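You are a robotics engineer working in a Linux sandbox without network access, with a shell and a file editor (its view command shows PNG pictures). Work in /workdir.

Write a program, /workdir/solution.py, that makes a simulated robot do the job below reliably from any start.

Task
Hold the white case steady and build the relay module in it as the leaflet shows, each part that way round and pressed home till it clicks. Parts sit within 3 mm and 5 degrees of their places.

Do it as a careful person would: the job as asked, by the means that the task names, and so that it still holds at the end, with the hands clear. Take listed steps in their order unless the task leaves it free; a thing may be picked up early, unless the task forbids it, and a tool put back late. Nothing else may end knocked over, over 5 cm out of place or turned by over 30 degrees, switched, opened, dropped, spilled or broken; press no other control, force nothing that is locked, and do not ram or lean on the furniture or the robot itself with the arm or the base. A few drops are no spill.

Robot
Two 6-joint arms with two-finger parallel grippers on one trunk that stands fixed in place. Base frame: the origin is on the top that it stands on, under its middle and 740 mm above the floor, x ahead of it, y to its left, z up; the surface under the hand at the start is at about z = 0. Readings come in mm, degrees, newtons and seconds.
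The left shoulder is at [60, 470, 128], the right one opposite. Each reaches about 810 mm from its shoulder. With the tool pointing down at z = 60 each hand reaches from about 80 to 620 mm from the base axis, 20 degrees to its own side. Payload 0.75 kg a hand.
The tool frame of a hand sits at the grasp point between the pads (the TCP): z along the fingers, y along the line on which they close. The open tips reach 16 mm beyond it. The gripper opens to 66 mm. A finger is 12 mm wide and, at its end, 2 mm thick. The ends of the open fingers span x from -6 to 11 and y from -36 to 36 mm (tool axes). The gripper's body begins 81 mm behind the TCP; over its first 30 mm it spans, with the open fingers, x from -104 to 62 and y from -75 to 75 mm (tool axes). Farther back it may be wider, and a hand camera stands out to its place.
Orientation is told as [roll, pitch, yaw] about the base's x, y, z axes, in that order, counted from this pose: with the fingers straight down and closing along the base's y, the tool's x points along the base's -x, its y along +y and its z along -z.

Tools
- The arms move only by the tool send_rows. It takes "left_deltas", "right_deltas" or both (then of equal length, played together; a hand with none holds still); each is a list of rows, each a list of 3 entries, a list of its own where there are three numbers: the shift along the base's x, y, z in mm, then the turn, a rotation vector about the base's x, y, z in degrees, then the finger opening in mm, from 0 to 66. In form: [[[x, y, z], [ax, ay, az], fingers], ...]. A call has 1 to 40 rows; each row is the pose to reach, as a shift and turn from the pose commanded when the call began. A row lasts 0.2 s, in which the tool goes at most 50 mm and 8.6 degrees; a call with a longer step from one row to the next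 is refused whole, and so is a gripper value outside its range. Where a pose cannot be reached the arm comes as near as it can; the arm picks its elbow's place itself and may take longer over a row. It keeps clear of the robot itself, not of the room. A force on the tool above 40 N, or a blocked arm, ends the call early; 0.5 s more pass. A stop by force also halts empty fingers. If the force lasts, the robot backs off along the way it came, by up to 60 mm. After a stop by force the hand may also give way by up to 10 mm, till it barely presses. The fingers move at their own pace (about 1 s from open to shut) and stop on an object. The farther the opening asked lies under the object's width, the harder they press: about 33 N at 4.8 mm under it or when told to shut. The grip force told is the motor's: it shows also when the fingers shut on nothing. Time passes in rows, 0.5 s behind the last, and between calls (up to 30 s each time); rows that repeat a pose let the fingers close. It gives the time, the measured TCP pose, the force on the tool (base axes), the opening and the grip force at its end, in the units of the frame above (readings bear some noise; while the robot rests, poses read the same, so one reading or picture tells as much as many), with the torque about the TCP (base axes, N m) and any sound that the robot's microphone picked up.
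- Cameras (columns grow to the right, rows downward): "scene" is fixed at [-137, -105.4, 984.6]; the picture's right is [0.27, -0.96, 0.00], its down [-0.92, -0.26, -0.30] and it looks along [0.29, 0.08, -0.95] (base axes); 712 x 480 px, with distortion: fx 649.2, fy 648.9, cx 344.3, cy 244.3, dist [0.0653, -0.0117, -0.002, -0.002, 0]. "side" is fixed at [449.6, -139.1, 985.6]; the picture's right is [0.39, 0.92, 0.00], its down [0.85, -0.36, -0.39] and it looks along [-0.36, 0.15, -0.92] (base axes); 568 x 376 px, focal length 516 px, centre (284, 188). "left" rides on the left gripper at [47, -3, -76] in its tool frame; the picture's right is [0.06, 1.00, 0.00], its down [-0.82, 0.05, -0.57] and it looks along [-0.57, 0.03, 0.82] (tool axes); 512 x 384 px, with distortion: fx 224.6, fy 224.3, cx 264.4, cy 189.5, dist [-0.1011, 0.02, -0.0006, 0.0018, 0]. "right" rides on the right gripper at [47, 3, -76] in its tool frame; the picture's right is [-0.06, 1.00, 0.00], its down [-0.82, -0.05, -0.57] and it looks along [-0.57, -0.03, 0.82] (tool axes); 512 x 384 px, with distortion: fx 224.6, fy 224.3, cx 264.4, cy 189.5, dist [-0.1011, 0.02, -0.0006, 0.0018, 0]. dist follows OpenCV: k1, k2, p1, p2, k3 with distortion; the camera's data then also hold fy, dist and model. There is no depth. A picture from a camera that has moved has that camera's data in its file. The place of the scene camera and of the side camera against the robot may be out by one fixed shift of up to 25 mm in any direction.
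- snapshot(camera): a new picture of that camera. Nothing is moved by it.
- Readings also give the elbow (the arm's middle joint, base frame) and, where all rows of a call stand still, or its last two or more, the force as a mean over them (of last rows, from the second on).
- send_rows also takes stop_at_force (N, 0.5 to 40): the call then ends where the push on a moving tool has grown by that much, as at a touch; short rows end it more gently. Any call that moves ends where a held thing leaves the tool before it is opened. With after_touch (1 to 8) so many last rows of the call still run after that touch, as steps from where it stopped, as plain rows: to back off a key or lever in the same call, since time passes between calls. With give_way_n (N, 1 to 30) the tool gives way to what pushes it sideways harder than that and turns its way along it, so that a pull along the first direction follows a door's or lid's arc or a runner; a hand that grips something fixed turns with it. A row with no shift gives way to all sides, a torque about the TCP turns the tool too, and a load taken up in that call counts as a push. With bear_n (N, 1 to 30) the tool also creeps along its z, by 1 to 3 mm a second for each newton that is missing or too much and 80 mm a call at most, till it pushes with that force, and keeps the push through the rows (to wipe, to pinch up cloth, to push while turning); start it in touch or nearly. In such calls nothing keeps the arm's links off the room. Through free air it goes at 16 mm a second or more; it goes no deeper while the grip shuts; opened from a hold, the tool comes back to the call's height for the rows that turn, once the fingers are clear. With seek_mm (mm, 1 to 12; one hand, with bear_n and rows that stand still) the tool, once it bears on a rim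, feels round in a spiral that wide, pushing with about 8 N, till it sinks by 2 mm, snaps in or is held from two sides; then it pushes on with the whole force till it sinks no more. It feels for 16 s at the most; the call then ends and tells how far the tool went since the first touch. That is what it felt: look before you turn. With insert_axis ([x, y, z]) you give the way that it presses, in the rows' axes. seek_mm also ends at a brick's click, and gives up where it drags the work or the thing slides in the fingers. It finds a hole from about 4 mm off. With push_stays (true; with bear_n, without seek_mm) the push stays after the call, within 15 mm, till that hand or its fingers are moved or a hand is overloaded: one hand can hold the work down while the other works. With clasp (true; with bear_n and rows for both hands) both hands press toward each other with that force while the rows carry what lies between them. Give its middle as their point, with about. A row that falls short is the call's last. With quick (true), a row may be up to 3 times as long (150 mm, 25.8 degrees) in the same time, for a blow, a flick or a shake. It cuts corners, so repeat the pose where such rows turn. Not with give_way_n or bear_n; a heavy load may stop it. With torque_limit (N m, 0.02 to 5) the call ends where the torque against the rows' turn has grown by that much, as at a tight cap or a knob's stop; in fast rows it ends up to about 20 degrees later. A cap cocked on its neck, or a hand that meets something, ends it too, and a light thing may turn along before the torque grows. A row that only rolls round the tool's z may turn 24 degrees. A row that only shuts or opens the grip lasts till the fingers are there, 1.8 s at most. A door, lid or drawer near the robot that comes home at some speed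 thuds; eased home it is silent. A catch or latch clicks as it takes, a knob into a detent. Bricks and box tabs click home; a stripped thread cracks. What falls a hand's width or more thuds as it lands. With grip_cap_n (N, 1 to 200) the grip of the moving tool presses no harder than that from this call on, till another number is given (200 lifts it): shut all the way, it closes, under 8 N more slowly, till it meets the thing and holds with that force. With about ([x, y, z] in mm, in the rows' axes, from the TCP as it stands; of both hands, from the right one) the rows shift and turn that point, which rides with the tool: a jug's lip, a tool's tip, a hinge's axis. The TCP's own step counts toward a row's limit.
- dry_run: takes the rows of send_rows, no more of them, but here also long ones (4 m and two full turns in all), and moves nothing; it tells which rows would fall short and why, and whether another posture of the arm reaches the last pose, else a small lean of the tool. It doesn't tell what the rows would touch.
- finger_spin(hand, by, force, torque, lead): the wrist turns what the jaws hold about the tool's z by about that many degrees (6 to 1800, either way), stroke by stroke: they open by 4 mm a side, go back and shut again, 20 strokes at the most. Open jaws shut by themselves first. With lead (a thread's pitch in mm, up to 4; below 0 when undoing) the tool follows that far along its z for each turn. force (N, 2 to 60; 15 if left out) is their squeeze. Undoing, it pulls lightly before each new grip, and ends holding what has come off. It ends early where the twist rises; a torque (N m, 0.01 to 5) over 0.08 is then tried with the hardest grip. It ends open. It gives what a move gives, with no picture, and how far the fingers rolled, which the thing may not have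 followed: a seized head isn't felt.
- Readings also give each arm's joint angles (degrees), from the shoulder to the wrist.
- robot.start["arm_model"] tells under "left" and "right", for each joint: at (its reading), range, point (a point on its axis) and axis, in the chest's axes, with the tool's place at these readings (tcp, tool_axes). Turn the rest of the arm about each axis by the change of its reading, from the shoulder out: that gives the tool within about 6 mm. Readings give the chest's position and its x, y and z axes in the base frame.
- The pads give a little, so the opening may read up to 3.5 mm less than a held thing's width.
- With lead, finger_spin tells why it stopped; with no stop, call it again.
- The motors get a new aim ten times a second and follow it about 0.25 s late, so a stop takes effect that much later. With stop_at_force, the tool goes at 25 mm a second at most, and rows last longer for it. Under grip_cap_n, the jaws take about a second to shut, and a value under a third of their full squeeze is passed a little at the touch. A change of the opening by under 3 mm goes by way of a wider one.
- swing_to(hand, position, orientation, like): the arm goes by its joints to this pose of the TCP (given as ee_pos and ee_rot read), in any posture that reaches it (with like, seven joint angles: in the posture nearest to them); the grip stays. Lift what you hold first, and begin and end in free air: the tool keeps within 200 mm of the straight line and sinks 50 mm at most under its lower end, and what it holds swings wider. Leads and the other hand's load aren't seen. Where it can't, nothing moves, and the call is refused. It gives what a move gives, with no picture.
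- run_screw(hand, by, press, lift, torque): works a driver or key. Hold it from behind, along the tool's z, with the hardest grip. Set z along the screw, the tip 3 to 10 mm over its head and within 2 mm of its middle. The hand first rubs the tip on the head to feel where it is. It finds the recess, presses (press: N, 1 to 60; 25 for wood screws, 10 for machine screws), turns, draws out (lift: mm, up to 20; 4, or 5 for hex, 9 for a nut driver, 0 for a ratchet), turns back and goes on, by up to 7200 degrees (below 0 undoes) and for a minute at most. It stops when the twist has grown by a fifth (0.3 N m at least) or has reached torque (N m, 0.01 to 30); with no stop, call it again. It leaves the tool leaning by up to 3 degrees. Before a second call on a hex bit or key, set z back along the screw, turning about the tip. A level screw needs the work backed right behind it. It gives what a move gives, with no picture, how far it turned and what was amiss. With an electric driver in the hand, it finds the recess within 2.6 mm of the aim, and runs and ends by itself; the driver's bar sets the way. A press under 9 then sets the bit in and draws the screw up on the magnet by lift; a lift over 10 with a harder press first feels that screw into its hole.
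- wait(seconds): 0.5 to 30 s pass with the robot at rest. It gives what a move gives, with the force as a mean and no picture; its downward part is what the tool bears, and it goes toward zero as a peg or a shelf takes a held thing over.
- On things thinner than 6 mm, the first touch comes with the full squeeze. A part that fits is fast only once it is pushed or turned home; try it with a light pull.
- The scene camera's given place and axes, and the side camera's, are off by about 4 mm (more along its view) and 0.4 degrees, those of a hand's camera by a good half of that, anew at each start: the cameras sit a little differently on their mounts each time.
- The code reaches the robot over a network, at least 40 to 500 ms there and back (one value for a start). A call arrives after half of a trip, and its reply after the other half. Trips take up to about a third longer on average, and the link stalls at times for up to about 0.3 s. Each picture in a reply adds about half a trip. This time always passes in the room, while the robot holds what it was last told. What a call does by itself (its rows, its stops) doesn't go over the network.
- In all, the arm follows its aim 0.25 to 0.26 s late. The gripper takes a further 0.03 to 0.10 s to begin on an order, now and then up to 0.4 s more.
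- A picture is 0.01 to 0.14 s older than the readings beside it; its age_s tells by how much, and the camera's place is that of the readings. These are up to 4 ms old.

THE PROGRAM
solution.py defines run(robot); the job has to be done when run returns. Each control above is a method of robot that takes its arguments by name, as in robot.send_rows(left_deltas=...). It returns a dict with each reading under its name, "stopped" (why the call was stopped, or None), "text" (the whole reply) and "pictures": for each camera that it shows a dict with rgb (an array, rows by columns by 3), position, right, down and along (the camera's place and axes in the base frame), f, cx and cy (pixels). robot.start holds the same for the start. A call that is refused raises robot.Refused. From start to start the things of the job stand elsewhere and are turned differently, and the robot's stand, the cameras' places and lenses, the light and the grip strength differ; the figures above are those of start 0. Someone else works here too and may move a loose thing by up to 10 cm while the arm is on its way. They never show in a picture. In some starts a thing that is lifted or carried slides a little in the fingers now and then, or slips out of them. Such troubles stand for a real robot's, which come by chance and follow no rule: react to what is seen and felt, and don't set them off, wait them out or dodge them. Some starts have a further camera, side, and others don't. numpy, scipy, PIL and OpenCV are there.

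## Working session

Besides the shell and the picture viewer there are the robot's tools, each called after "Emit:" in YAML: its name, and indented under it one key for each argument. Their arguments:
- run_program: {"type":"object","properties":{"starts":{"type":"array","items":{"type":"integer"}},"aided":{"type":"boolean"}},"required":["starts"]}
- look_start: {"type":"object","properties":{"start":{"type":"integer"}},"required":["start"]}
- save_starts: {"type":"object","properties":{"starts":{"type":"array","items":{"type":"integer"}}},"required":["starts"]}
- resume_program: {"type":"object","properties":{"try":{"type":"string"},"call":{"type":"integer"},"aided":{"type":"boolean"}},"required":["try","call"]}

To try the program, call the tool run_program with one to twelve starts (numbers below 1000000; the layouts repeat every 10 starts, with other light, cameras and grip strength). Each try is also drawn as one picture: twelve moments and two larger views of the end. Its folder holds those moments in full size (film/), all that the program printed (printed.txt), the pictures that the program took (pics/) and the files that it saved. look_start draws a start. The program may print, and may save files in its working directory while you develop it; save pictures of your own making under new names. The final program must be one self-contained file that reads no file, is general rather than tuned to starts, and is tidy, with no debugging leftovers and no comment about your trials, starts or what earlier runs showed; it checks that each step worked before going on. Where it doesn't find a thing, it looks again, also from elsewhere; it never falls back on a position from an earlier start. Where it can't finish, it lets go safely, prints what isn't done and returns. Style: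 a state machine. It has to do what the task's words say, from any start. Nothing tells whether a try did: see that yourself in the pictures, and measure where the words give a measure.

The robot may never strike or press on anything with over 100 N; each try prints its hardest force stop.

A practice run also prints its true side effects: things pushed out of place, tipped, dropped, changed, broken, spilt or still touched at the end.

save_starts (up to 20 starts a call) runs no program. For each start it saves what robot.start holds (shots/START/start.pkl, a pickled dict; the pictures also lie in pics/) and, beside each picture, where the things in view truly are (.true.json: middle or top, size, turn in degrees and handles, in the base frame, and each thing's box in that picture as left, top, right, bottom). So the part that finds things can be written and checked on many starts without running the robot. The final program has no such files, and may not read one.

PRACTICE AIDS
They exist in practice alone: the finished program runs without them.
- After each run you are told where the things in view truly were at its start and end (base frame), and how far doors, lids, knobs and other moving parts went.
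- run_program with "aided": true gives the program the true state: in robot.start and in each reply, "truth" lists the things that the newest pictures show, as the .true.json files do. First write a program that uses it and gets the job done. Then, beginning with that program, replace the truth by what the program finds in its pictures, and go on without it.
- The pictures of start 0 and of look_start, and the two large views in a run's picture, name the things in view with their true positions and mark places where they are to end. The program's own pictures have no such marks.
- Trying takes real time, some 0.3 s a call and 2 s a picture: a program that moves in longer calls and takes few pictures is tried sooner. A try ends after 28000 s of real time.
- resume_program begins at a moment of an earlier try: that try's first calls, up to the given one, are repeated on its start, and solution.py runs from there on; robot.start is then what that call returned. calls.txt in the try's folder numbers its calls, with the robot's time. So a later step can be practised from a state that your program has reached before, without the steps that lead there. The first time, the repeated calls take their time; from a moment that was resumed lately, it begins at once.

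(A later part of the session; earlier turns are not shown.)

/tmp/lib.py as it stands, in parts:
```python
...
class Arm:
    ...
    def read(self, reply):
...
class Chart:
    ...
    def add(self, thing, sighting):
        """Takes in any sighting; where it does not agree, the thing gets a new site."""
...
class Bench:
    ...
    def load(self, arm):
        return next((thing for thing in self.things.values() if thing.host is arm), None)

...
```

```bash
cd /workdir; cut -c1-200 runs/042_start53/trace.txt | grep -v 'every row\|would fall' | head -40; grep -h 'not where\|has moved\|nowhere' runs/03[6-9]*/trace.txt runs/040*/trace.txt | sed 's/ [0-9] / /' | sort | uniq -c; python - <<'E'
import pickle
for s in range(20):
    r=pickle.load(open(f'/workdir/shots/{s}/start.pkl','rb'));print(s,r['left_ee_pos'],r['left_ee_rot'],r['right_ee_pos'],list(r['pictures']))
E
```

```text
resume 1074.5
CK 727 (0) RECOVER back left plug 0s
CK 731 (4) CHOOSE back left plug 8s
CK 739 (12) MAKE_ROOM back left plug 14s
   rate 20 right plug 4 q 0.42 sup 0.73 at [ 119. -374.    5.] 76 tilt 1.0
   rate 20 right plug 4 q 0.23 sup 0.42 at [ 122. -373.    2.] 166 tilt 0.4
   rate 20 right plug 4 q 0.23 sup 0.42 at [ 120. -370.    3.] -105 tilt 0.7
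   rate 20 right plug 4 q 0.24 sup 0.52 at [ 121. -378.  -14.] -15 tilt 0.4
   rate 20 right plug 4 q 0.18 sup 0.32 at [ 120. -373.   -1.] 12 tilt 0.1
   see 22 plug 4 sup 0.76 n 63 [ 0.  -0.1 -0.5 -0.4  0.1 -2.1] tilt 1.4 z 3.9
   rate 32 right plug 4 q 0.67 sup 0.81 at [ 149. -320.    2.] 72 tilt 2.3
   rate 32 right plug 4 q 0.30 sup 0.46 at [ 152. -322.  -10.] 161 tilt 0.4
   rate 32 right plug 4 q 0.38 sup 0.52 at [ 150. -318.   -0.] -110 tilt 1.1
   rate 32 right plug 4 q 0.31 sup 0.48 at [ 152. -322.  -13.] -20 tilt 0.4
 chart [ 0.2  0.3 -0.2  1.7 -3.3 -3.   0.4  0.5 -0.  -3.2 -0.4  2.9] [-15.7  -0.5   2.5] [('tray', 250, -231, -69), ('case', 200, 51, -107), ('leaflet', 498, 89, -93), ('plug 4', 149, -320, 72)]
CK 759 (32) CHOOSE back left plug 45s
  plan 9 take 12 plug 4 y-90p-0 hold 13 y0p-54 x (-89.3, 0)
CK 771 (44) HOLD back left plug 47s
   rate 47 left case q 0.69 sup 0.83 at [201.  52.   1.] -107 tilt 0.4
   see 49 case sup 0.87 n 157 [ 0.9  0.7  0.7  0.  -0.6  0.2] tilt 1.0 z 1.1
CK 780 (53) PICK back left plug 60s
   rate 55 right plug 4 q 0.79 sup 0.93 at [ 148. -320.    1.] 69 tilt 0.8
   rate 55 right plug 4 q 0.25 sup 0.39 at [ 147. -317.   -0.] 156 tilt 1.7
   rate 55 right plug 4 q 0.43 sup 0.54 at [ 148. -320.    5.] -111 tilt 4.4
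   rate 55 right plug 4 q 0.24 sup 0.38 at [ 148. -319.  -16.] -22 tilt 0.1
   see 57 plug 4 sup 0.87 n 85 [-0.  -1.1 -2.2 -0.2  0.1 -0.8] tilt 0.9 z -0.9
   see 65 plug 4 sup 0.84 n 77 [-0.  -0.3 -0.6 -0.1  0.   0. ] tilt 1.0 z 47.6
CK 792 (65) ALIGN back left plug 90s
   see 67 plug 4 sup 0.83 n 76 [ 0. -0. -0. -0.  0.  0.] tilt 0.8 z 56.0
   rate 67 right case q 0.56 sup 0.77 at [203.  53.   2.] -106 tilt 0.4
   rate 67 right case q 0.58 sup 0.77 at [203.  53.   2.] -106 tilt 0.4
   see 69 plug 4 sup 0.73 n 76 [ 0.  0. -0. -0.  0. -0.] tilt 1.0 z 1.8
   see 69 case sup 0.74 n 186 [ 0.3  0.5 -2.1 -0.   0.1  0.1] tilt 0.4 z -0.6
  offset 69 14.9 [  3.4   0.  -12.7] [ 0.1 -1.1 -0.3] F [0.6 4.3 2.6] case [203.5  52.6  -0.6] -105.9 [ 0.9 -1.3  1.5]
   see 73 plug 4 sup 0.77 n 76 [ 0. -0. -0.  0.  0.  0.] tilt 0.7 z 14.5
   see 73 case sup 0.81 n 220 [ 0.1 -0.4 -0.5 -0.  -0.   0.1] tilt 0.5 z -1.1
  offset 73 11.6 [-2.5  0.   0.5] [0.2 0.6 0.3] F [ -6.9 -15.5  -0.9] case [203.1  52.6  -1.1] -105.9 [ 0.5 -0.7  2.2]
   see 77 plug 4 sup 0.83 n 69 [ 0. -0. -0.  0.  0.  0.] tilt 0.6 z 10.3
   see 77 case sup 0.80 n 219 [ 0.1 -0.  -0.1 -0.  -0.1 -0. ] tilt 0.5 z -1.2
  offset 77 10.6 [ 2.   0.  -3.5] [ 0.1 -0.5  0.2] F [-2.4 -9.  -0.4] case [203.   52.5  -1.2] -105.9 [ 0.6 -1.2  2.8]
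     20 ALIGN: the case is not where it was
      2 FIND: the plug is nowhere to be seen
      6 HOLD: the case has moved
      3 HOLD: the case is not where it was
      1 PICK: the board is not where it was
      3 PICK: the case is not where it was
      1 PICK: the hood is not where it was
      2 PICK: the plug has moved
      2 PICK: the plug is not where it was
     16 PRESS: the case is not where it was
      1 RELAY: the plug has moved
      2 RELAY: the plug is not where it was
      2 RELEASE: the case is not where it was
0 [353.5, 28.8, 207.7] [0.7, 0.5, -0.1] [424.9, -329.5, 231.6] ['scene', 'right', 'left', 'side']
1 [290.2, 8.6, 207.3] [0.8, 0.4, 0.0] [354.8, -408.2, 235.5] ['scene', 'right', 'left', 'side']
2 [289.6, 15.9, 207.4] [0.8, 0.3, -0.1] [330.2, -307.1, 248.6] ['scene', 'right', 'left', 'side']
3 [348.9, 62.7, 207.4] [0.8, 0.5, -0.1] [332.1, -254.0, 257.5] ['scene', 'right', 'left', 'side']
4 [289.9, 9.9, 207.5] [0.7, 0.4, -0.1] [388.5, -274.6, 210.0] ['scene', 'right', 'left', 'side']
5 [290.4, 8.9, 207.2] [0.8, 0.3, -0.1] [312.5, -278.9, 313.6] ['scene', 'right', 'left', 'side']
6 [289.6, 15.2, 208.0] [0.7, 0.4, -0.1] [272.6, -226.4, 324.0] ['scene', 'right', 'left', 'side']
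7 [338.8, 102.6, 208.4] [0.6, 0.5, -0.1] [361.9, -209.5, 209.6] ['scene', 'right', 'left', 'side']
8 [289.9, 11.2, 207.6] [0.7, 0.4, -0.1] [322.5, -337.6, 257.0] ['scene', 'right', 'left', 'side']
9 [344.3, 84.5, 208.0] [0.7, 0.5, 0.0] [310.5, -280.7, 340.2] ['scene', 'right', 'left', 'side']
10 [352.1, 39.6, 208.0] [0.6, 0.4, -0.1] [308.8, -282.5, 275.5] ['scene', 'right', 'left', 'side']
11 [290.0, 4.9, 207.0] [0.8, 0.4, -0.1] [353.7, -380.0, 316.4] ['scene', 'right', 'left', 'side']
12 [350.1, 55.4, 207.2] [0.7, 0.4, -0.1] [303.7, -288.3, 321.1] ['scene', 'right', 'left', 'side']
13 [352.5, 39.1, 207.5] [0.7, 0.4, -0.1] [349.1, -230.1, 209.9] ['scene', 'right', 'left', 'side']
14 [353.5, 27.4, 207.2] [0.8, 0.5, -0.1] [433.4, -330.5, 209.6] ['scene', 'right', 'left', 'side']
15 [395.7, 470.6, 203.9] [-0.1, 0.7, -0.1] [280.2, -311.2, 308.7] ['scene', 'right', 'left', 'side']
16 [352.1, 40.1, 207.3] [0.6, 0.5, -0.1] [321.1, -268.7, 299.0] ['scene', 'right', 'left', 'side']
17 [344.6, 82.3, 208.1] [0.6, 0.5, -0.1] [359.9, -212.8, 210.4] ['scene', 'right', 'left', 'side']
18 [352.1, 41.5, 208.1] [0.6, 0.5, -0.1] [310.9, -353.3, 245.0] ['scene', 'right', 'left', 'side']
19 [352.8, 37.1, 207.3] [0.7, 0.4, -0.1] [353.7, -222.6, 209.8] ['scene', 'right', 'left', 'side']
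```

```bash
cd /workdir; ls runs/*/pics/000_scene.png | wc -l; ls runs/*/pics/000_side.png | wc -l; for f in $(grep -l 'PICK: the \(board\|hood\) is not' runs/03[6-9]*/trace.txt); do echo == $f; grep -n 'chart\|PICK: the \(board\|hood\)' $f | cut -c1-400 | head -5; done; for s in 50 56 59; do echo == $s;  grep -n 'chart\|has moved\|not where' runs/040_start$s/trace.txt | sed -E 's/chart \[.*\] \[\(/[(/' | cut -c1-400; grep -B8 'has moved\|not where' runs/040_start$s/trace.txt | cut -c1-100; done
```

```text
50
50
== runs/036_start33/trace.txt
136: chart [ 0.9  0.1  0.   1.4 -2.1 -1.4 -0.8  0.3 -0.3 -1.4 -1.1  0.9] [ 8.  -8.2  1.1] [('tray', 247, -222, -69), ('case', 195, 24, -101), ('board', 52, 250, 84), ('hood', 201, 291, -122), ('leaflet', 493, 97, -93), ('plug 1', 64, -187, -108), ('plug 2', 25, -249, 77), ('plug 3', 93, -45, -72), ('plug 4', 123, -363, 86)]
155:PICK: the board is not where it was
170: chart [ 0.6 -0.   0.1  1.6 -2.6 -1.8  0.3  0.7 -0.4 -2.5 -0.6  1.7] [  9.4 -11.5   1. ] [('tray', 248, -225, -68), ('case', 197, 22, -101), ('board', 57, 250, -94), ('hood', 203, 289, -122), ('leaflet', 495, 94, -93), ('plug 1', 65, -190, -107), ('plug 2', 27, -253, 78), ('plug 3', 92, -50, -71), ('plug 4', 124, -368, 87)]
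736: chart [ 0.4  0.3 -0.3  1.8 -3.  -2.7  0.6  0.4  0.  -3.  -0.5  3.4] [ 10.2 -13.6   0.9] [('tray', 249, -228, -69), ('case', 236, 20, -78), ('leaflet', 496, 91, -93), ('plug 3', 98, -53, -73), ('plug 4', 124, -370, 85)]
791: chart [ 0.4  0.3 -0.3  1.8 -3.  -2.6  0.6  0.4  0.  -3.  -0.5  3.5] [ 10.3 -13.6   0.9] [('tray', 249, -228, -69), ('case', 236, 19, -78), ('leaflet', 496, 91, -93), ('plug 3', 98, -53, -73), ('plug 4', 124, -370, 85)]
== runs/039_start40/trace.txt
141: chart [-1.1 -0.2  0.3  2.   1.1  4.  -1.   0.1 -0.   1.9  1.2  2.9] [  0.7 -12.5  -1.9] [('tray', 191, -230, -76), ('case', 166, 40, -64), ('board', 53, 284, -89), ('hood', 223, 263, -104), ('leaflet', 384, 122, -90), ('plug 1', -32, -342, 121), ('plug 2', -3, -258, 61), ('plug 3', 61, -201, -65), ('plug 4', -68, -111, -81)]
186:PICK: the hood is not where it was
203: chart [-0.9  0.1  0.1  2.6  0.7  4.5 -1.  -0.   0.1  2.   1.4  2.9] [  1.  -14.1  -3.9] [('tray', 190, -232, -76), ('case', 165, 37, -64), ('hood', 189, 321, -102), ('leaflet', 381, 120, -90), ('plug 1', -32, -344, 121), ('plug 2', -4, -260, 61), ('plug 3', 60, -203, -65), ('plug 4', -69, -114, -81)]
246: chart [-1.   0.2 -0.1  2.6  0.8  4.4 -1.1 -0.1  0.1  2.1  1.5  2.8] [  0.9 -14.2  -3.8] [('tray', 190, -232, -76), ('case', 165, 37, -64), ('hood', 188, 322, -102), ('leaflet', 381, 120, -90), ('plug 1', -32, -345, 121), ('plug 2', -4, -261, 61), ('plug 3', 60, -203, -65), ('plug 4', -69, -114, -81)]
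== 50
95: [('tray', 190, -231, -76), ('case', 166, 37, -65), ('board', 55, 278, -90), ('hood', 226, 259, -104), ('leaflet', 382, 118, -91), ('plug 1', -69, -111, -80), ('plug 2', 60, -200, -64), ('plug 3', -33, -342, 121), ('plug 4', -4, -258, 52)]
403: [('tray', 189, -232, -76), ('case', 168, -11, -65), ('leaflet', 381, 119, -90), ('plug 1', -69, -112, -80), ('plug 2', 60, -201, -65), ('plug 3', -33, -343, 121), ('plug 4', -4, -259, 52)]
516:RELAY: the plug 2 has moved
631: [('tray', 189, -232, -76), ('case', 167, -9, -64), ('leaflet', 381, 120, -90)]
638: [('tray', 189, -232, -76), ('case', 167, 30, -66), ('leaflet', 381, 120, -90)]
642: [('tray', 189, -232, -76), ('case', 167, 30, -66), ('leaflet', 381, 120, -90)]
   see 530 plug 3 sup 0.92 n 54 [-0.  -1.1  0.1  0.  -0.   0.1] tilt 1.0 z 16.8
CK 530 (530) CHOOSE front right plug 1349s
  ! 531 ['every row is in reach']
  ! 532 ["right hand would fall short: row 1 (row 1: the arm would meet the robot's body; short by 1
  ! 533 ['every row is in reach']
CK 533 (533) RELAY back right plug 1352s
   rate 541 right plug 2 q 0.00 sup 0.00 at [  60. -202.    0.] -65 tilt 0.0
   rate 541 right plug 2 q 0.84 sup 0.94 at [  13. -176.   -0.] -72 tilt 1.7
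RELAY: the plug 2 has moved
== 56
133: [('tray', 239, -234, -88), ('case', 184, 30, -66), ('board', -21, 226, -109), ('hood', 190, 259, -120), ('leaflet', 442, -8, -97), ('plug 1', -44, -246, 82), ('plug 2', 6, -301, 83), ('plug 3', 41, -227, -56), ('plug 4', 85, -127, 8)]
648: [('tray', 236, -235, -88), ('case', 182, -6, -85), ('leaflet', 441, -7, -96), ('plug 4', 84, -126, 8)]
660:PICK: the plug 4 has moved
710: [('tray', 236, -235, -88), ('case', 181, -7, -84), ('leaflet', 441, -7, -96)]
CK 638 (638) HOLD back left plug 1814s
   rate 643 left case q 0.73 sup 0.82 at [180.  -3.   1.] -84 tilt 0.3
   see 645 case sup 0.84 n 135 [ 0.8  0.5 -0.3  0.1 -0.5  0. ] tilt 0.3 z 0.3
CK 648 (648) PICK back left plug 1832s
   rate 650 right plug 4 q 0.28 sup 0.38 at [  87. -129.    5.] 8 tilt 1.7
   rate 650 right plug 4 q 0.36 sup 0.42 at [  88. -127.    2.] 95 tilt 0.8
   rate 650 right plug 4 q 0.30 sup 0.40 at [  83. -122.   -5.] -176 tilt 2.5
   rate 650 right plug 4 q 0.76 sup 0.83 at [  88. -125.   -0.] -89 tilt 3.0
PICK: the plug 4 has moved
== 59
198: [('tray', 229, -271, -99), ('case', 165, 33, -122), ('board', 53, 251, -98), ('hood', 280, 301, -79), ('leaflet', 515, 87, -87), ('plug 1', 126, -203, 104), ('plug 2', 155, -133, -70), ('plug 3', 92, -251, 68), ('plug 4', 94, -117, -91)]
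485: [('tray', 229, -274, -100), ('case', 176, 14, -112), ('leaflet', 516, 83, -87), ('plug 1', 126, -205, 104), ('plug 2', 156, -135, -70), ('plug 3', 93, -252, 68), ('plug 4', 94, -119, -91)]
630:RELAY: the plug 3 is not where it was
666: [('tray', 230, -274, -100), ('case', 176, 14, -111), ('leaflet', 516, 83, -87), ('plug 3', 109, -300, 72), ('plug 4', 95, -119, -91)]
826: [('tray', 229, -275, -100), ('case', 176, 13, -111), ('leaflet', 516, 83, -87)]
  ! 560 ['every row is in reach']
CK 560 (560) RELAY back right plug 1833s
   rate 568 right plug 3 q 0.81 sup 0.91 at [  95. -252.    2.] 70 tilt 2.1
   rate 568 right plug 3 q 0.30 sup 0.40 at [  98. -251.    9.] 160 tilt 0.6
   rate 568 right plug 3 q 0.45 sup 0.52 at [  95. -251.   -1.] -111 tilt 2.4
   rate 568 right plug 3 q 0.43 sup 0.53 at [  99. -251.   10.] -21 tilt 0.8
   see 570 plug 3 sup 0.02 n 110 [-0.6 -1.8 -0.5 -0.  -0.   0. ] tilt 2.2 z 1.2
   see 570 plug 3 sup 0.03 n 110 [-0.9 -3.9 -2.8  0.1  0.  -0.1] tilt 2.1 z -1.1
RELAY: the plug 3 is not where it was
```

```bash
cd /workdir; cat > dev/unused.py <<'E'
import ast,re,glob,sys,collections
src=''.join(open(f).read() for f in sorted(glob.glob('/workdir/src/[a-z]_*.py')))
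tree=ast.parse(src);loads=collections.Counter();stores=set()
for n in ast.walk(tree):
    if isinstance(n,ast.Name):(loads.update([n.id]) if isinstance(n.ctx,ast.Load) else stores.add(n.id))
    elif isinstance(n,ast.Attribute):(loads.update([n.attr]) if isinstance(n.ctx,ast.Load) else stores.add(n.attr))
    elif isinstance(n,(ast.FunctionDef,ast.ClassDef)):stores.add(n.name)
    elif isinstance(n,ast.alias):stores.add(n.name)
print('unused',[s for s in stores if not loads[s] and not s.startswith(('on_','_'))])
for f in ast.walk(tree):
    if isinstance(f,ast.FunctionDef):
        L={n.id for n in ast.walk(f) if isinstance(n,ast.Name) and isinstance(n.ctx,ast.Load)}
        S={n.id for n in ast.walk(f) if isinstance(n,ast.Name) and isinstance(n.ctx,ast.Store)}|{a.arg for a in f.args.args}
        u=S-L-{'_','self'}
        if u:print(f.name,u)
print('long',[(i+1,len(l)) for i,l in enumerate(src.split('\n')) if len(l)>120])
print(len(src.split('\n')),'lines')
E
python dev/unused.py; python -m pyflakes --version; python -m pycodestyle --version
```

```text
unused ['tilt_of', 'numpy']
long [(271, 124), (545, 122), (553, 126), (583, 126), (802, 123), (817, 123), (1144, 124), (1439, 125), (1538, 123), (1613, 128), (1621, 124), (1626, 136), (1635, 122), (1636, 127), (1640, 125), (1648, 124), (1737, 128), (1745, 129), (1766, 129), (1802, 132), (1887, 121), (1995, 126), (2083, 121), (2346, 132), (2359, 123)]
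2368 lines
python3.13: No module named pyflakes
python3.13: No module named pycodestyle
```

```bash
cd /workdir; ls; wc -l src/*.py; cat dev/mkexp.sh; cat dev/exp_head.py; cat dev/e23.py
```

```text
dev
old
pics
runs
shots
solution.py
src
start0
v
    78 src/a_geom.py
   107 src/b_solid.py
    92 src/c_models.py
   212 src/d_view.py
   138 src/d_wsearch.py
   235 src/e_kin.py
   252 src/f_arm.py
   147 src/g_things.py
   106 src/g_world.py
   292 src/h_job.py
   272 src/i_plan.py
   199 src/j_work.py
   237 src/k_job.py
  2367 total
cd /workdir; (echo "import sys"; cat src/[a-z]_*.py dev/exp_head.py "$@") > ${OUT:-solution.py}
import pickle,time,json,glob,traceback,io,os
np.set_printoptions(precision=1,suppress=True,linewidth=200)
class Rec:
    def __init__(s,r):s.r=r;s.start=r.start;s.log=[];s.Refused=r.Refused;s.notes=[];s.base=0;s.t0=time.time()
    def __getattr__(s,n):
        def f(**k):
            r=getattr(s.r,n)(**k);s.log.append((n,k,{**r,'pictures':{c:{**p,'rgb':cv2.imencode('.png',p['rgb'])[1]} for c,p in r.get('pictures',{}).items()}}))
            if s.said() not in([],['taken']):print('  !',len(s.log),s.said())
            return r
        return f
    def said(s):return [x[:260] for x in s.log[-1][2]['text'].split('\n') if not x.startswith(('left_','right_','t:','chest','left j','right j','stops so','hardest'))]
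    def save(s):
        pickle.dump((s.start,s.log),open('log.pkl','wb'));pickle.dump(s.notes,open('notes.pkl','wb'))
def truth_pose(t):return upright(t['centre'][0],t['centre'][1],t['foot_top_z'][0],t['yaw'])
REC=None
def _named():
    N={('shape',k):v for k,v in SHAPES.items()};N.update({('step',s.name):s for s in STEPS});N.update({('grip',k):v for k,v in GRIPS.items()})
    N.update({('state',s.name):s for s in State});N.update({('class',k):v for k,v in globals().items() if isinstance(v,type) and v.__module__==Shape.__module__});N['robot',0]=REC;return N
class Pk(pickle.Pickler):
    def persistent_id(s,o):return s.ids.get(id(o))
class Unpk(pickle.Unpickler):
    def persistent_load(s,p):return GRIPS['plug'] if 'pin' in p else _named()[tuple(p.split('|')) if p[-1]!='0' or p.startswith('step') else (p.split('|')[0],0)]
def checkpoint(job,tag):
    n=len(REC.log)+REC.base;keep=job.link.reply,job.trouble;job.link.reply=None
    if job.trouble:job.trouble=(type(job.trouble).__name__,getattr(job.trouble,'thing',None))
    p=Pk(open(f'ck_{n}.pkl','wb'),4);p.ids={id(v):f'{k[0]}|{k[1]}' for k,v in _named().items()}
    if not os.path.exists(f'ck_{n}.done'):p.dump(job)
    job.link.reply,job.trouble=keep;print('CK',n,f'({len(REC.log)})',tag,f'{time.time()-REC.t0:.0f}s')
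def restore(run,n):
    job=Unpk(open(glob.glob(f'/workdir/runs/{run}*/ck_{n}.pkl')[0],'rb')).load();REC.base=n;job.link.reply=REC.start
    if job.trouble:k,t=job.trouble;job.trouble=globals()[k](t or 'earlier')
    if not isinstance(job.pops_before,dict):job.pops_before={n:0 for n in job.done}
    for k,v in vars(Job(REC)).items():vars(job).setdefault(k,v)
    if isinstance(job.done,list):
        job.done={n:next(t for t in job.things.values() if t.host is job.case and np.allclose(t.place,s.home)) for n,s in zip(job.done,STEPS)};job.step=STEPS[min(len(job.done),13)]
    for t in job.things.values():vars(t).setdefault('astray',False);vars(t).setdefault('floor',12. if t.kind=='board' else 0.)
    return job
_measure=Bench.measure
def measure(job,view,thing,level,guess=None):
    g=thing.pose(view.eye.arm) if guess is None else guess
    f=_measure(job,view,thing,level,guess);e=f.edges
    if VERBOSE>(guess is not None):print('   see',len(REC.log),thing.name,f'sup {f.support:.2f} n {f.count}',to_twist(inverse(g@shift(*thing.shape.middle))@f.seen@shift(*thing.shape.middle)).round(1),f'tilt {tilt_of(f.seen):.1f} z {f.seen[2,3]:.1f}')
    call=max([i for i,x in enumerate(REC.log) if x[0]=='snapshot' and x[1]['camera']==view.eye.source],default=-1)
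    if e is not None:REC.notes.append(dict(call=call,name=thing.name,kind=thing.kind,pose=f.pose,guess=inverse(view.pose)@g,held=isinstance(thing.host,Arm),cam=view.given,mount=view.eye.arm and view.eye.arm.mount,given_mount=view.eye.arm and view.eye.arm.given_mount,support=f.support,a=view.project(apply(f.pose,e.points-e.halves*.5)).astype('f2'),b=view.project(apply(f.pose,e.points+e.halves*.5)).astype('f2'),w=e.weight.astype('f2')))
    return f
Bench.measure=measure
_rate=Bench.rate
def rate(job,view,thing,guess):
    f=_rate(job,view,thing,guess)
    if VERBOSE:print(f'   rate {len(REC.log)} {view.eye.source} {thing.name} q {f.quality:.2f} sup {f.support:.2f} at',f.seen[:3,3].round(0),f'{yaw_of(f.seen):.0f} tilt {tilt_of(f.seen):.1f}')
    return f
Bench.rate=rate
_offset=Worker.offset
def offset(job,step,part):
    o=_offset(job,step,part)
    if VERBOSE:a=part.host;print(f'  offset {len(REC.log)} {o[0]:.1f}',o[1],o[2],'F',a.force,'case',job.case.pose(a)[:3,3],f'{yaw_of(job.case.pose(a)):.1f}',job.holder.force if job.hold else '')
    return o
Worker.offset=offset
def desc(G):
    return f"y{yaw_of(G@FINGERS_DOWN):.0f}p{np.degrees(np.arcsin(G[:3,2]@(turn(z=yaw_of(G@FINGERS_DOWN))[:3,0])))*-1:.0f}" if G is not None else '-'
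def _wrap(name):
    f=getattr(Job,name)
    def g(job):
        if name!='on_survey':checkpoint(job,name[3:].upper()+' '+(job.step.name if job.step else ''))
        if STOP(job):return State.END
        out=f(job)
        if name=='on_choose' and job.plan.take:P=job.plan;print(f'  plan {P.score:.0f} take {P.take.score:.0f} {P.take.thing.name} {desc(P.take.grasp)} hold {P.hold.score:.0f} {desc(P.hold.grasp)} x {P.hold.grip.middle}')
        if name in('on_find','on_finish','on_make_room'):report(job)
        return out
    setattr(Job,name,g)
for _n in [n for n in vars(Job) if n.startswith('on_')]:_wrap(_n)
STOP=lambda job:False
VERBOSE=1
def from_truth(job,T):
    n=0
    for t in T:
        k=t['name'].split()[-1]
        if k in('case','board','hood','leaflet'):job.things[k].place=truth_pose(t)
        if k=='display':job.tray.place=truth_pose(t)@shift(-67,30,-5)
        if k=='plug':job.plugs[n].place=truth_pose(t);n+=1
    job.things['rails'].place=job.things['board'].place@shift(z=-12)
def report(job):
    print(' chart',job.chart.errors[:12],job.chart.errors[24:],[(t.name,*[round(float(x)) for x in(*t.place[:2,3],yaw_of(t.place))]) for t in job.known() if t.host is None and t.kind!='rails'])
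class Tee:
    def __init__(s):s.f=open('trace.txt','w');s.o=sys.stdout
    def write(s,x):
        s.f.write(x);s.f.flush();s.line=getattr(s,'line','')+x
        if s.line.endswith('\n'):
            if not s.line.startswith((' ','CK')) or 'pop' in s.line or ('stopped' in s.line and 'seek' not in s.line and 'sank' not in s.line):s.o.write(s.line)
            s.line=''
    def flush(s):pass
def main(r):Job(r).run()
def run(robot):
    global REC
    REC=r=Rec(robot);sys.stdout=Tee()
    try:main(r)
    except Exception:print(traceback.format_exc(limit=-4).replace('\n','\n.'))
    finally:print(f'real {time.time()-r.t0:.0f}s cpu {time.process_time():.0f}s');sys.stdout=sys.stdout.o;r.save()
def main(r):
    global STOP
    t=r.start['t']
    if t<1:return Job(r).run()
    x=r.start['left_ee_pos']
    print('resume',t)
    if t>800:job=restore('040_start53',727)
    else:
        job=restore('040_start58',360);STOP=lambda j:j.state is State.HOLD and j.step.kind=='plug'
    job.run();print(job.link.clicks,job.link.pops)
```

```bash
cd /workdir; cat src/k_job.py src/j_work.py
```

```text
# ----------------------------------------------------------------------------
# The job, as a state machine.
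# ----------------------------------------------------------------------------

State = Enum('State', 'SURVEY FIND CHOOSE MAKE_ROOM RELAY SET_DOWN HOLD PICK ALIGN PRESS RELEASE RECOVER FINISH END')
TRIES_A_STEP = 10
REPEATS = 10


class Job(Worker):
    """Each state is a method that does its work, checks it, and returns the next state."""

    def __init__(self, robot):
        super().__init__(robot)
        self.state, self.step, self.plan, self.target = State.SURVEY, STEPS[0], Plan(), None
        self.done, self.pops_before = {}, {}
        self.tries = self.misfits = self.slides = self.relays = self.repeats = self.clicks_before = 0
        self.trouble = None

    def run(self):
        while self.state is not State.END:
            try:
                self.state = getattr(self, 'on_' + self.state.name.lower())()
            except Trouble as trouble:
                print(f'{self.state.name}: {trouble}')
                self.tries, self.trouble = self.tries + 1, trouble
                self.spurn(trouble)
                self.state = State.END if self.tries > TRIES_A_STEP + 4 else State.RECOVER
        undone = [step.name for step in STEPS if step.name not in self.done]
        undone += ['a part that came loose again'] * self.is_any_loose()
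        print('Not done: ' + ', '.join(undone) if undone else 'The module is built.')

    @property
    def part(self):
        return self.plan.take.thing

    def spurn(self, trouble):
        """Marks the grasps that have led to a trouble, so that the next plan prefers others."""
        if self.state in (State.ALIGN, State.PRESS) and (isinstance(trouble, Blocked) or self.misfits > 1):
            self.spurned += [self.plan.take.grasp, self.plan.hold.grasp]
        elif self.latest and isinstance(trouble, Blocked):
            self.spurned += [self.latest.grasp]
        self.latest = None

    def has_clicked(self):
        """Whether the part has clicked; a latch that lets go and takes again also clicks."""
        clicks, pops = self.link.clicks - self.clicks_before, self.link.pops - self.pops_before[self.step.name]
        return clicks > pops or (clicks > 0 and self.offset(self.step, self.part)[0] < 3)

    def is_any_loose(self):
        return self.link.clicks - self.link.pops < len(self.done)

    def next_step(self):
        """The leaflet's next step; but first any part within reach that may have come loose since it was pressed."""
        done, pops = STEPS[:len(self.done)], self.link.pops if self.is_any_loose() else 0
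        within_reach = list(itertools.dropwhile(lambda step: step.kind != 'hood', done)) or done[::-1]
        doubtful = [step for step in within_reach if self.pops_before[step.name] < pops]
        if doubtful and self.repeats < REPEATS and not any(map(self.load, self.arms.values())):
            return doubtful[0]
        return next(iter(STEPS[len(done):]), None)

    def parts_for(self, step):
        """The parts that would do for a step."""
        part = self.done.get(step.name) or self.load(self.arms[step.hand]) or self.things.get(step.name)
        spare = [plug for plug in self.plugs if plug not in self.done.values()]
        return [part] if part else [plug for plug in spare if plug.host] or spare

    def remedy(self, step, parts, score):
        """A state that would make a tight step roomier, and its target; that is None where nothing would help."""
        room = self.room_for([step])
        if room < ENOUGH / (1 + self.slides) and self.slides < 4:
            alike = [other for other in STEPS if other.kind == step.kind and other.name not in self.done]
            if slide := self.roomier_place(alike or [step]) or self.roomier_place([step]):
                return State.MAKE_ROOM, slide
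        if room <= (2 + self.relays) * score or parts[0].host is self.case:
            return None, None
        relay = self.handier_place(step, parts, score) if self.relays < 4 else None
        score, parts = (relay[0].score, [relay[0].thing]) if relay else (score, parts)
        if step.kind == 'plug' and score < ENOUGH / 2 and self.slides < 6:
            for slide in filter(None, (self.way_clear(plug) for plug in parts if plug.host is None)):
                if slide[1].score > 2 * score:
                    return State.MAKE_ROOM, slide
        return State.RELAY, relay

    def clear_hands(self):
        for arm in sorted(self.arms.values(), key=lambda arm: arm is self.holder):
            if arm is self.holder:
                self.free_case()
            self.rest(arm)

    def on_survey(self):
        for arm in self.arms.values():
            self.rest(arm)
            self.calibrate(arm)
        self.find_leaflet(self.overviews())
        return State.FIND

    def on_find(self):
        """Finds whatever has no known place."""
        self.clear_hands()
        views = self.overviews()
        for kind in dict.fromkeys(thing.kind for thing in self.lost()):
            self.find([thing for thing in self.lost() if thing.kind == kind], views)
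        board, rails = self.things['board'], self.things['rails']
        if rails.place is None:
            rails.put(None, above(board.pose(), -board.floor))
        return State.CHOOSE

    def on_choose(self):
        if self.tries > TRIES_A_STEP:
            return State.FINISH
        if self.lost():
            return State.FIND
        step = self.step = self.next_step()
        if step is None:
            return State.FINISH
        if self.berth is None:
            self.berth = self.case.pose().copy()
        parts = self.parts_for(step)
        self.plan = self.best_plan(step, parts)
        if any(self.load(arm) and (arm.hand != step.hand or self.misfits > 2 or self.plan.score < ENOUGH / 3)
               for arm in self.arms.values()):
            return State.SET_DOWN
        if self.plan.score < ENOUGH and not isinstance(parts[0].host, Arm):
            remedy, self.target = self.remedy(step, parts, self.plan.score)
            if self.target:
                return remedy
        if self.plan.take:
            return State.HOLD
        if step.name in self.done:
            self.pops_before[step.name] = self.link.pops
        raise Trouble(f'there is no room to put the {step.name} in')

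    def on_make_room(self):
        place, hold = self.target
        self.clear_hands()
        self.slides += 1
        self.draw(hold, place)
        return State.CHOOSE

    def on_relay(self):
        pick, host, place = self.target
        self.clear_hands()
        self.pick(pick)
        self.relays += 1
        self.lay(pick.thing, host, place)
        return State.CHOOSE

    def on_set_down(self):
        """Lays a part that is badly held on the table, to take it afresh."""
        self.clear_hands()
        for part in filter(None, map(self.load, self.arms.values())):
            self.lay(part, *self.spare_place(part))
        self.misfits = 0
        return State.CHOOSE

    def on_hold(self):
        if self.plan.hold is not self.hold:
            self.clear_hands()
            self.hold_case(self.plan.hold)
        return State.PICK

    def on_pick(self):
        step, part = self.step, self.part
        self.clicks_before, self.pops_before[step.name] = self.link.clicks, self.link.pops
        self.repeats += step.name in self.done
        if part.host is self.case:
            self.grasp(self.plan.take)
            part.put(self.arms[step.hand], inverse(self.arms[step.hand].pose) @ part.pose(self.arms[step.hand]))
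            return State.PRESS
        if not isinstance(part.host, Arm):
            if step.hides_case:
                self.preview(step, self.plan.take.grasp)
            self.pick(self.plan.take)
        return State.ALIGN

    def on_align(self):
        self.line_up(self.step, self.part)
        return State.PRESS

    def on_press(self):
        step, part = self.step, self.part
        (self.press_sideways if step.is_sideways else self.press_down)(step, part, self.has_clicked)
        if not (self.has_clicked() or step.name in self.done):
            self.misfits += 1
            raise Trouble(f'the {part.name} did not click home')
        return State.RELEASE

    def on_release(self):
        step, part, arm, is_new = self.step, self.part, self.part.host, self.step.name not in self.done
        part.put(self.case, step.home)
        self.done[step.name] = part
        self.tries = self.misfits = self.slides = self.relays = 0
        self.spurned = []
        self.let_go(arm, GRIPS[step.kind])
        if not self.looks_seated(arm, step, part) and is_new:
            print(f'the {part.name} does not seem to sit right')
            self.pops_before[step.name] = -1
        return State.CHOOSE

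    def on_recover(self):
        """Takes stock after a trouble: what is still held, and what has to be looked for."""
        self.link.call('wait', seconds=1)
        for arm in self.arms.values():
            part = self.load(arm)
            if part and arm.gap < GRIPS[part.kind].width / 2:
                if self.is_near_home(self.step, part, 3):
                    part.put(self.case, self.step.short_of_home(self.offset(self.step, part)[0]))
                else:
                    part.fall()
            elif part and self.done.get(self.step.name) is part:
                return State.RELEASE
        for arm in self.arms.values():
            if arm is not self.holder:
                self.retreat(arm, self.step)
        if self.hold and (any(self.hold.grasp is grasp for grasp in self.spurned) or not self.hold.grip.is_met_by(self.holder.gap)):
            self.clear_hands()
        if isinstance(self.trouble, Missing):
            thing = self.trouble.thing
            (thing.root() if self.tries % 2 or thing.host is self.case else thing).astray = True
        if self.case.astray and not self.done:
            self.berth = None
        return State.CHOOSE

    def on_finish(self):
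        if any(map(self.load, self.arms.values())):
            return State.SET_DOWN
        self.clear_hands()
        if self.berth is not None and self.case.place is not None and self.is_astray(self.case.pose()) and self.slides < 6:
            self.target = self.way_back()
            if self.target:
                return State.MAKE_ROOM
        return State.END


def run(robot):
    Job(robot).run()
# ----------------------------------------------------------------------------
# The handwork: taking hold, lining up, pressing home and letting go.
# ----------------------------------------------------------------------------

DOWN_PUSHES, SEEK_PUSH = (6, 10, 14), 16


def squared(place, planned):
    """A place in the hand, as the pads correct it: centred between them, and flat on both."""
    x, _, z, _, pitch, _ = to_twist(inverse(PAD) @ place @ inverse(planned) @ PAD)
    return PAD @ shift(x, 0, z) @ turn(y=pitch) @ inverse(PAD) @ planned


class Worker(Planner):
    def sight(self, arm, thing, grasp):
        """Looks at a thing that the hand is about to grasp, and makes sure that it still lies there."""
        root, planned = thing.root(), thing.pose()
        self.go(arm, viewpoint(planned @ grasp))
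        self.spot(self.look(arm), root)
        if norm(step_between(planned, thing.pose())) > 15:
            raise Moved(root)

    def grasp(self, option):
        """Shuts the fingers on a thing, by sight."""
        arm, thing, grip, grasp = self.arms[option.hand], option.thing, option.grip, option.grasp
        self.latest = option
        self.sight(arm, thing, grasp)
        height = thing.shape.high[2] - grip.tips_z + 7
        arm.slide(above(thing.pose(arm) @ grasp, height), grip.opening)
        view = self.look(arm)
        self.track(view, thing.root(), NEAR)
        if thing.host:
            self.track(view, thing, STEADY)
        arm.settle(above(thing.pose(arm) @ grasp, height), 1.5, tries=2)
        arm.slide(above(thing.pose(arm) @ grasp, 1.0), speed=8)
        arm.settle(thing.pose(arm) @ grasp, 0.8, tries=3)
        arm.check(arm.grip(0))
        if not grip.is_met_by(arm.gap):
            self.let_go(arm, grip)
            raise Missing(thing)

    def let_go(self, arm, grip):
        arm.relax()
        arm.grip(grip.opening)
        arm.rise(STANDOFF)

    def hold_case(self, hold):
        self.grasp(hold)
        self.hold = hold

    def free_case(self):
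        hold, self.hold = self.hold, None
        if hold:
            self.let_go(self.arms[hold.hand], hold.grip)

    def draw(self, hold, place):
        """Draws a thing over the table, and lets go of it."""
        arm, thing = self.arms[hold.hand], hold.thing
        self.grasp(hold)
        grasp = inverse(thing.pose()) @ arm.pose
        goal = place @ grasp
        arm.slide(goal, speed=4, free=False)
        for _ in range(3):
            arm.aim_at(stepped(arm.aim, 0.7 * step_between(arm.pose, goal) * [1, 1, 0, 0, 0, 1]), speed=3, rest=1, free=False)
        reached = arm.pose @ inverse(grasp)
        thing.put(None, upright(*reached[:2, 3], 0, yaw_of(reached)))
        self.let_go(arm, hold.grip)
        self.spot(self.look(arm), thing)

    def pick(self, take):
        arm, part = self.arms[take.hand], take.thing
        self.grasp(take)
        part.put(arm, squared(inverse(arm.pose) @ part.pose(arm), inverse(take.grasp)))
        arm.slide(above(arm.pose, 12), speed=5)
        self.leave(arm, STANDOFF - 12)
        self.watch(self.look(arm), part, JUST_TAKEN)

    def lay(self, part, host, place):
        """Sets a held part down, on the table or on another thing."""
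        arm = part.host

        def goal(height):
            return above((host.pose(arm) if host else np.eye(4)) @ place @ inverse(part.place), height)

        self.go(arm, goal(STANDOFF))
        view = self.look(arm)
        self.watch(view, part)
        if host:
            self.spot(view, host.root())
        arm.slide(goal(7))
        arm.settle(goal(6), 1.5, tries=2)
        arm.slide(goal(-2), speed=3, free=False)
        part.put(host, place)
        part.floor = 0.0
        self.let_go(arm, GRIPS[part.kind])

    def aligned(self, step, part, gap):
        """The tool's pose with the held part so far short of its home."""
        return above(self.case.pose(part.host), -0.6 * step.is_sideways) @ step.short_of_home(gap) @ inverse(part.place)

    def offset(self, step, part):
        """Where the held part is from its home: along the way in, across it, and turned."""
        error = step_between(step.home, inverse(self.case.pose(part.host)) @ part.pose())
        along = error[:3] @ step.axis
        return -along, error[:3] - along * step.axis, error[3:]

    def push_axis(self, step):
        return self.case.pose(self.arms[step.hand])[:3, :3] @ step.axis

    def preview(self, step, grasp):
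        """Sights the case with the empty hand, from where it will hold a part that hides it."""
        arm, before = self.arms[step.hand], step.short_of_home(step.depth + 3) @ grasp
        self.go(arm, above(self.case.pose() @ before, 40))
        self.spot(self.look(arm), self.case)
        arm.slide(above(self.case.pose(arm) @ before, 12))
        self.track(self.look(arm), self.case, NEAR)

    def keep_in_sight(self, step, part):
        """Follows the held part, and the case as far as the part leaves it in sight."""
        view = self.look(part.host)
        self.watch(view, part)
        if not step.hides_case:
            return self.track(view, self.case, STEADY)
        found = self.measure(view, self.case, STEADY)
        if found.count > 60 and found.support > GOOD_FIT:
            self.note(view, self.case, found, charted=False)

    def line_up(self, step, part):
        arm = part.host
        self.go(arm, above(self.aligned(step, part, step.depth + 8), 35))
        view = self.look(arm)
        self.watch(view, part)
        if not step.hides_case:
            self.spot(view, self.case)
        arm.slide(self.aligned(step, part, step.depth + 8), speed=10)
        for tolerance in (0.7, 0.7, 0.7, 0.9, 0.9, 1.2, 1.2, 1.6):
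            self.keep_in_sight(step, part)
            gap, across, turned = self.offset(step, part)
            if gap < step.depth + 4.5 and norm(across) < tolerance and norm(turned) < 1.5 * tolerance:
                return
            arm.settle(self.aligned(step, part, step.depth + 3), 0.5, self.push_axis(step), tries=3)
        raise Trouble(f'the {part.name} would not line up')

    def press_down(self, step, part, has_clicked):
        """Presses a part that is lined up; where it sits on a rim, the hand feels round for the way in."""
        arm, axis, is_out = part.host, self.push_axis(step), self.offset(step, part)[0] > 3
        if is_out:
            arm.slide(self.aligned(step, part, 1.0), speed=3, free=False)
        for push in DOWN_PUSHES:
            if has_clicked() or (push > DOWN_PUSHES[0] and self.offset(step, part)[0] > step.depth - 2):
                break
            arm.check(arm.aim_at(arm.aim_to_push(self.aligned(step, part, 0), push * axis), speed=4, rest=1, free=False))
        if is_out and not has_clicked():
            arm.play([arm.aim] * 3, free=False, bear_n=SEEK_PUSH, seek_mm=4, insert_axis=axis.tolist())

    def press_sideways(self, step, part, has_clicked):
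        """Pushes a plug in, ever harder, while the other hand pushes back as hard."""
        arm, holder = part.host, self.holder
        stand, first = holder.joints, self.case.pose(arm)
        if self.offset(step, part)[0] > 6:
            arm.slide(self.aligned(step, part, 5.0), speed=3, free=False)
        for push in PLUG_PUSHES:
            self.keep_in_sight(step, part)
            gap, across, turned = self.offset(step, part)
            is_off = norm(across) > 4 or norm(turned) > 6 or (gap > 5.5 and abs(across[2] + 0.3) > 2.5)
            if has_clicked() or is_off or norm(step_between(first, self.case.pose(arm))) > 18:
                break
            force = push * self.push_axis(step)
            self.link.ramp({arm: arm.aim_to_push(self.aligned(step, part, max(gap - 2, 0)), force + 0.7 * DOWN),
                            holder: holder.aim_to_stand(stand, -force, part.pose()[:3, 3])})
        self.link.ramp({arm: arm.aim_to_stand(arm.joints), holder: holder.aim_to_stand(holder.joints)}, speed=8)
        self.keep_in_sight(step, part)

    def looks_seated(self, arm, step, part):
        """Looks whether a part that was let go sits in its place."""
        view = self.look(arm)
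        self.track(view, self.case, NEAR)
        found = self.measure(view, part, CLOSE)
        error = step_between(self.case.pose(arm) @ step.home, found.seen)
        return found.support < GOOD_FIT or (norm(error[:3]) < 3 and norm(error[3:]) < 5)

    def is_near_home(self, step, part, margin):
        if self.case.place is None or part.kind != step.kind:
            return False
        gap, across, _ = self.offset(step, part)
        return -margin < gap < step.depth + margin / 2 and norm(across) < margin

    def retreat(self, arm, step):
        """Takes a hand away from whatever it touches; a part that has not gone home is drawn out again."""
        part = self.load(arm)
        arm.relax()
        if not part:
            arm.grip(min(arm.gap + 14, OPEN))
        elif self.is_near_home(step, part, 25):
            axis = (part.pose() @ inverse(step.home))[:3, :3] @ step.axis
            goal = shift(*axis * -(step.depth + 8)) @ arm.pose
            arm.slide(goal, speed=4, free=False)
            arm.settle(goal, 2.0, tries=3)
        self.leave(arm, min(STANDOFF, 130 - arm.pose[2, 3]))
```

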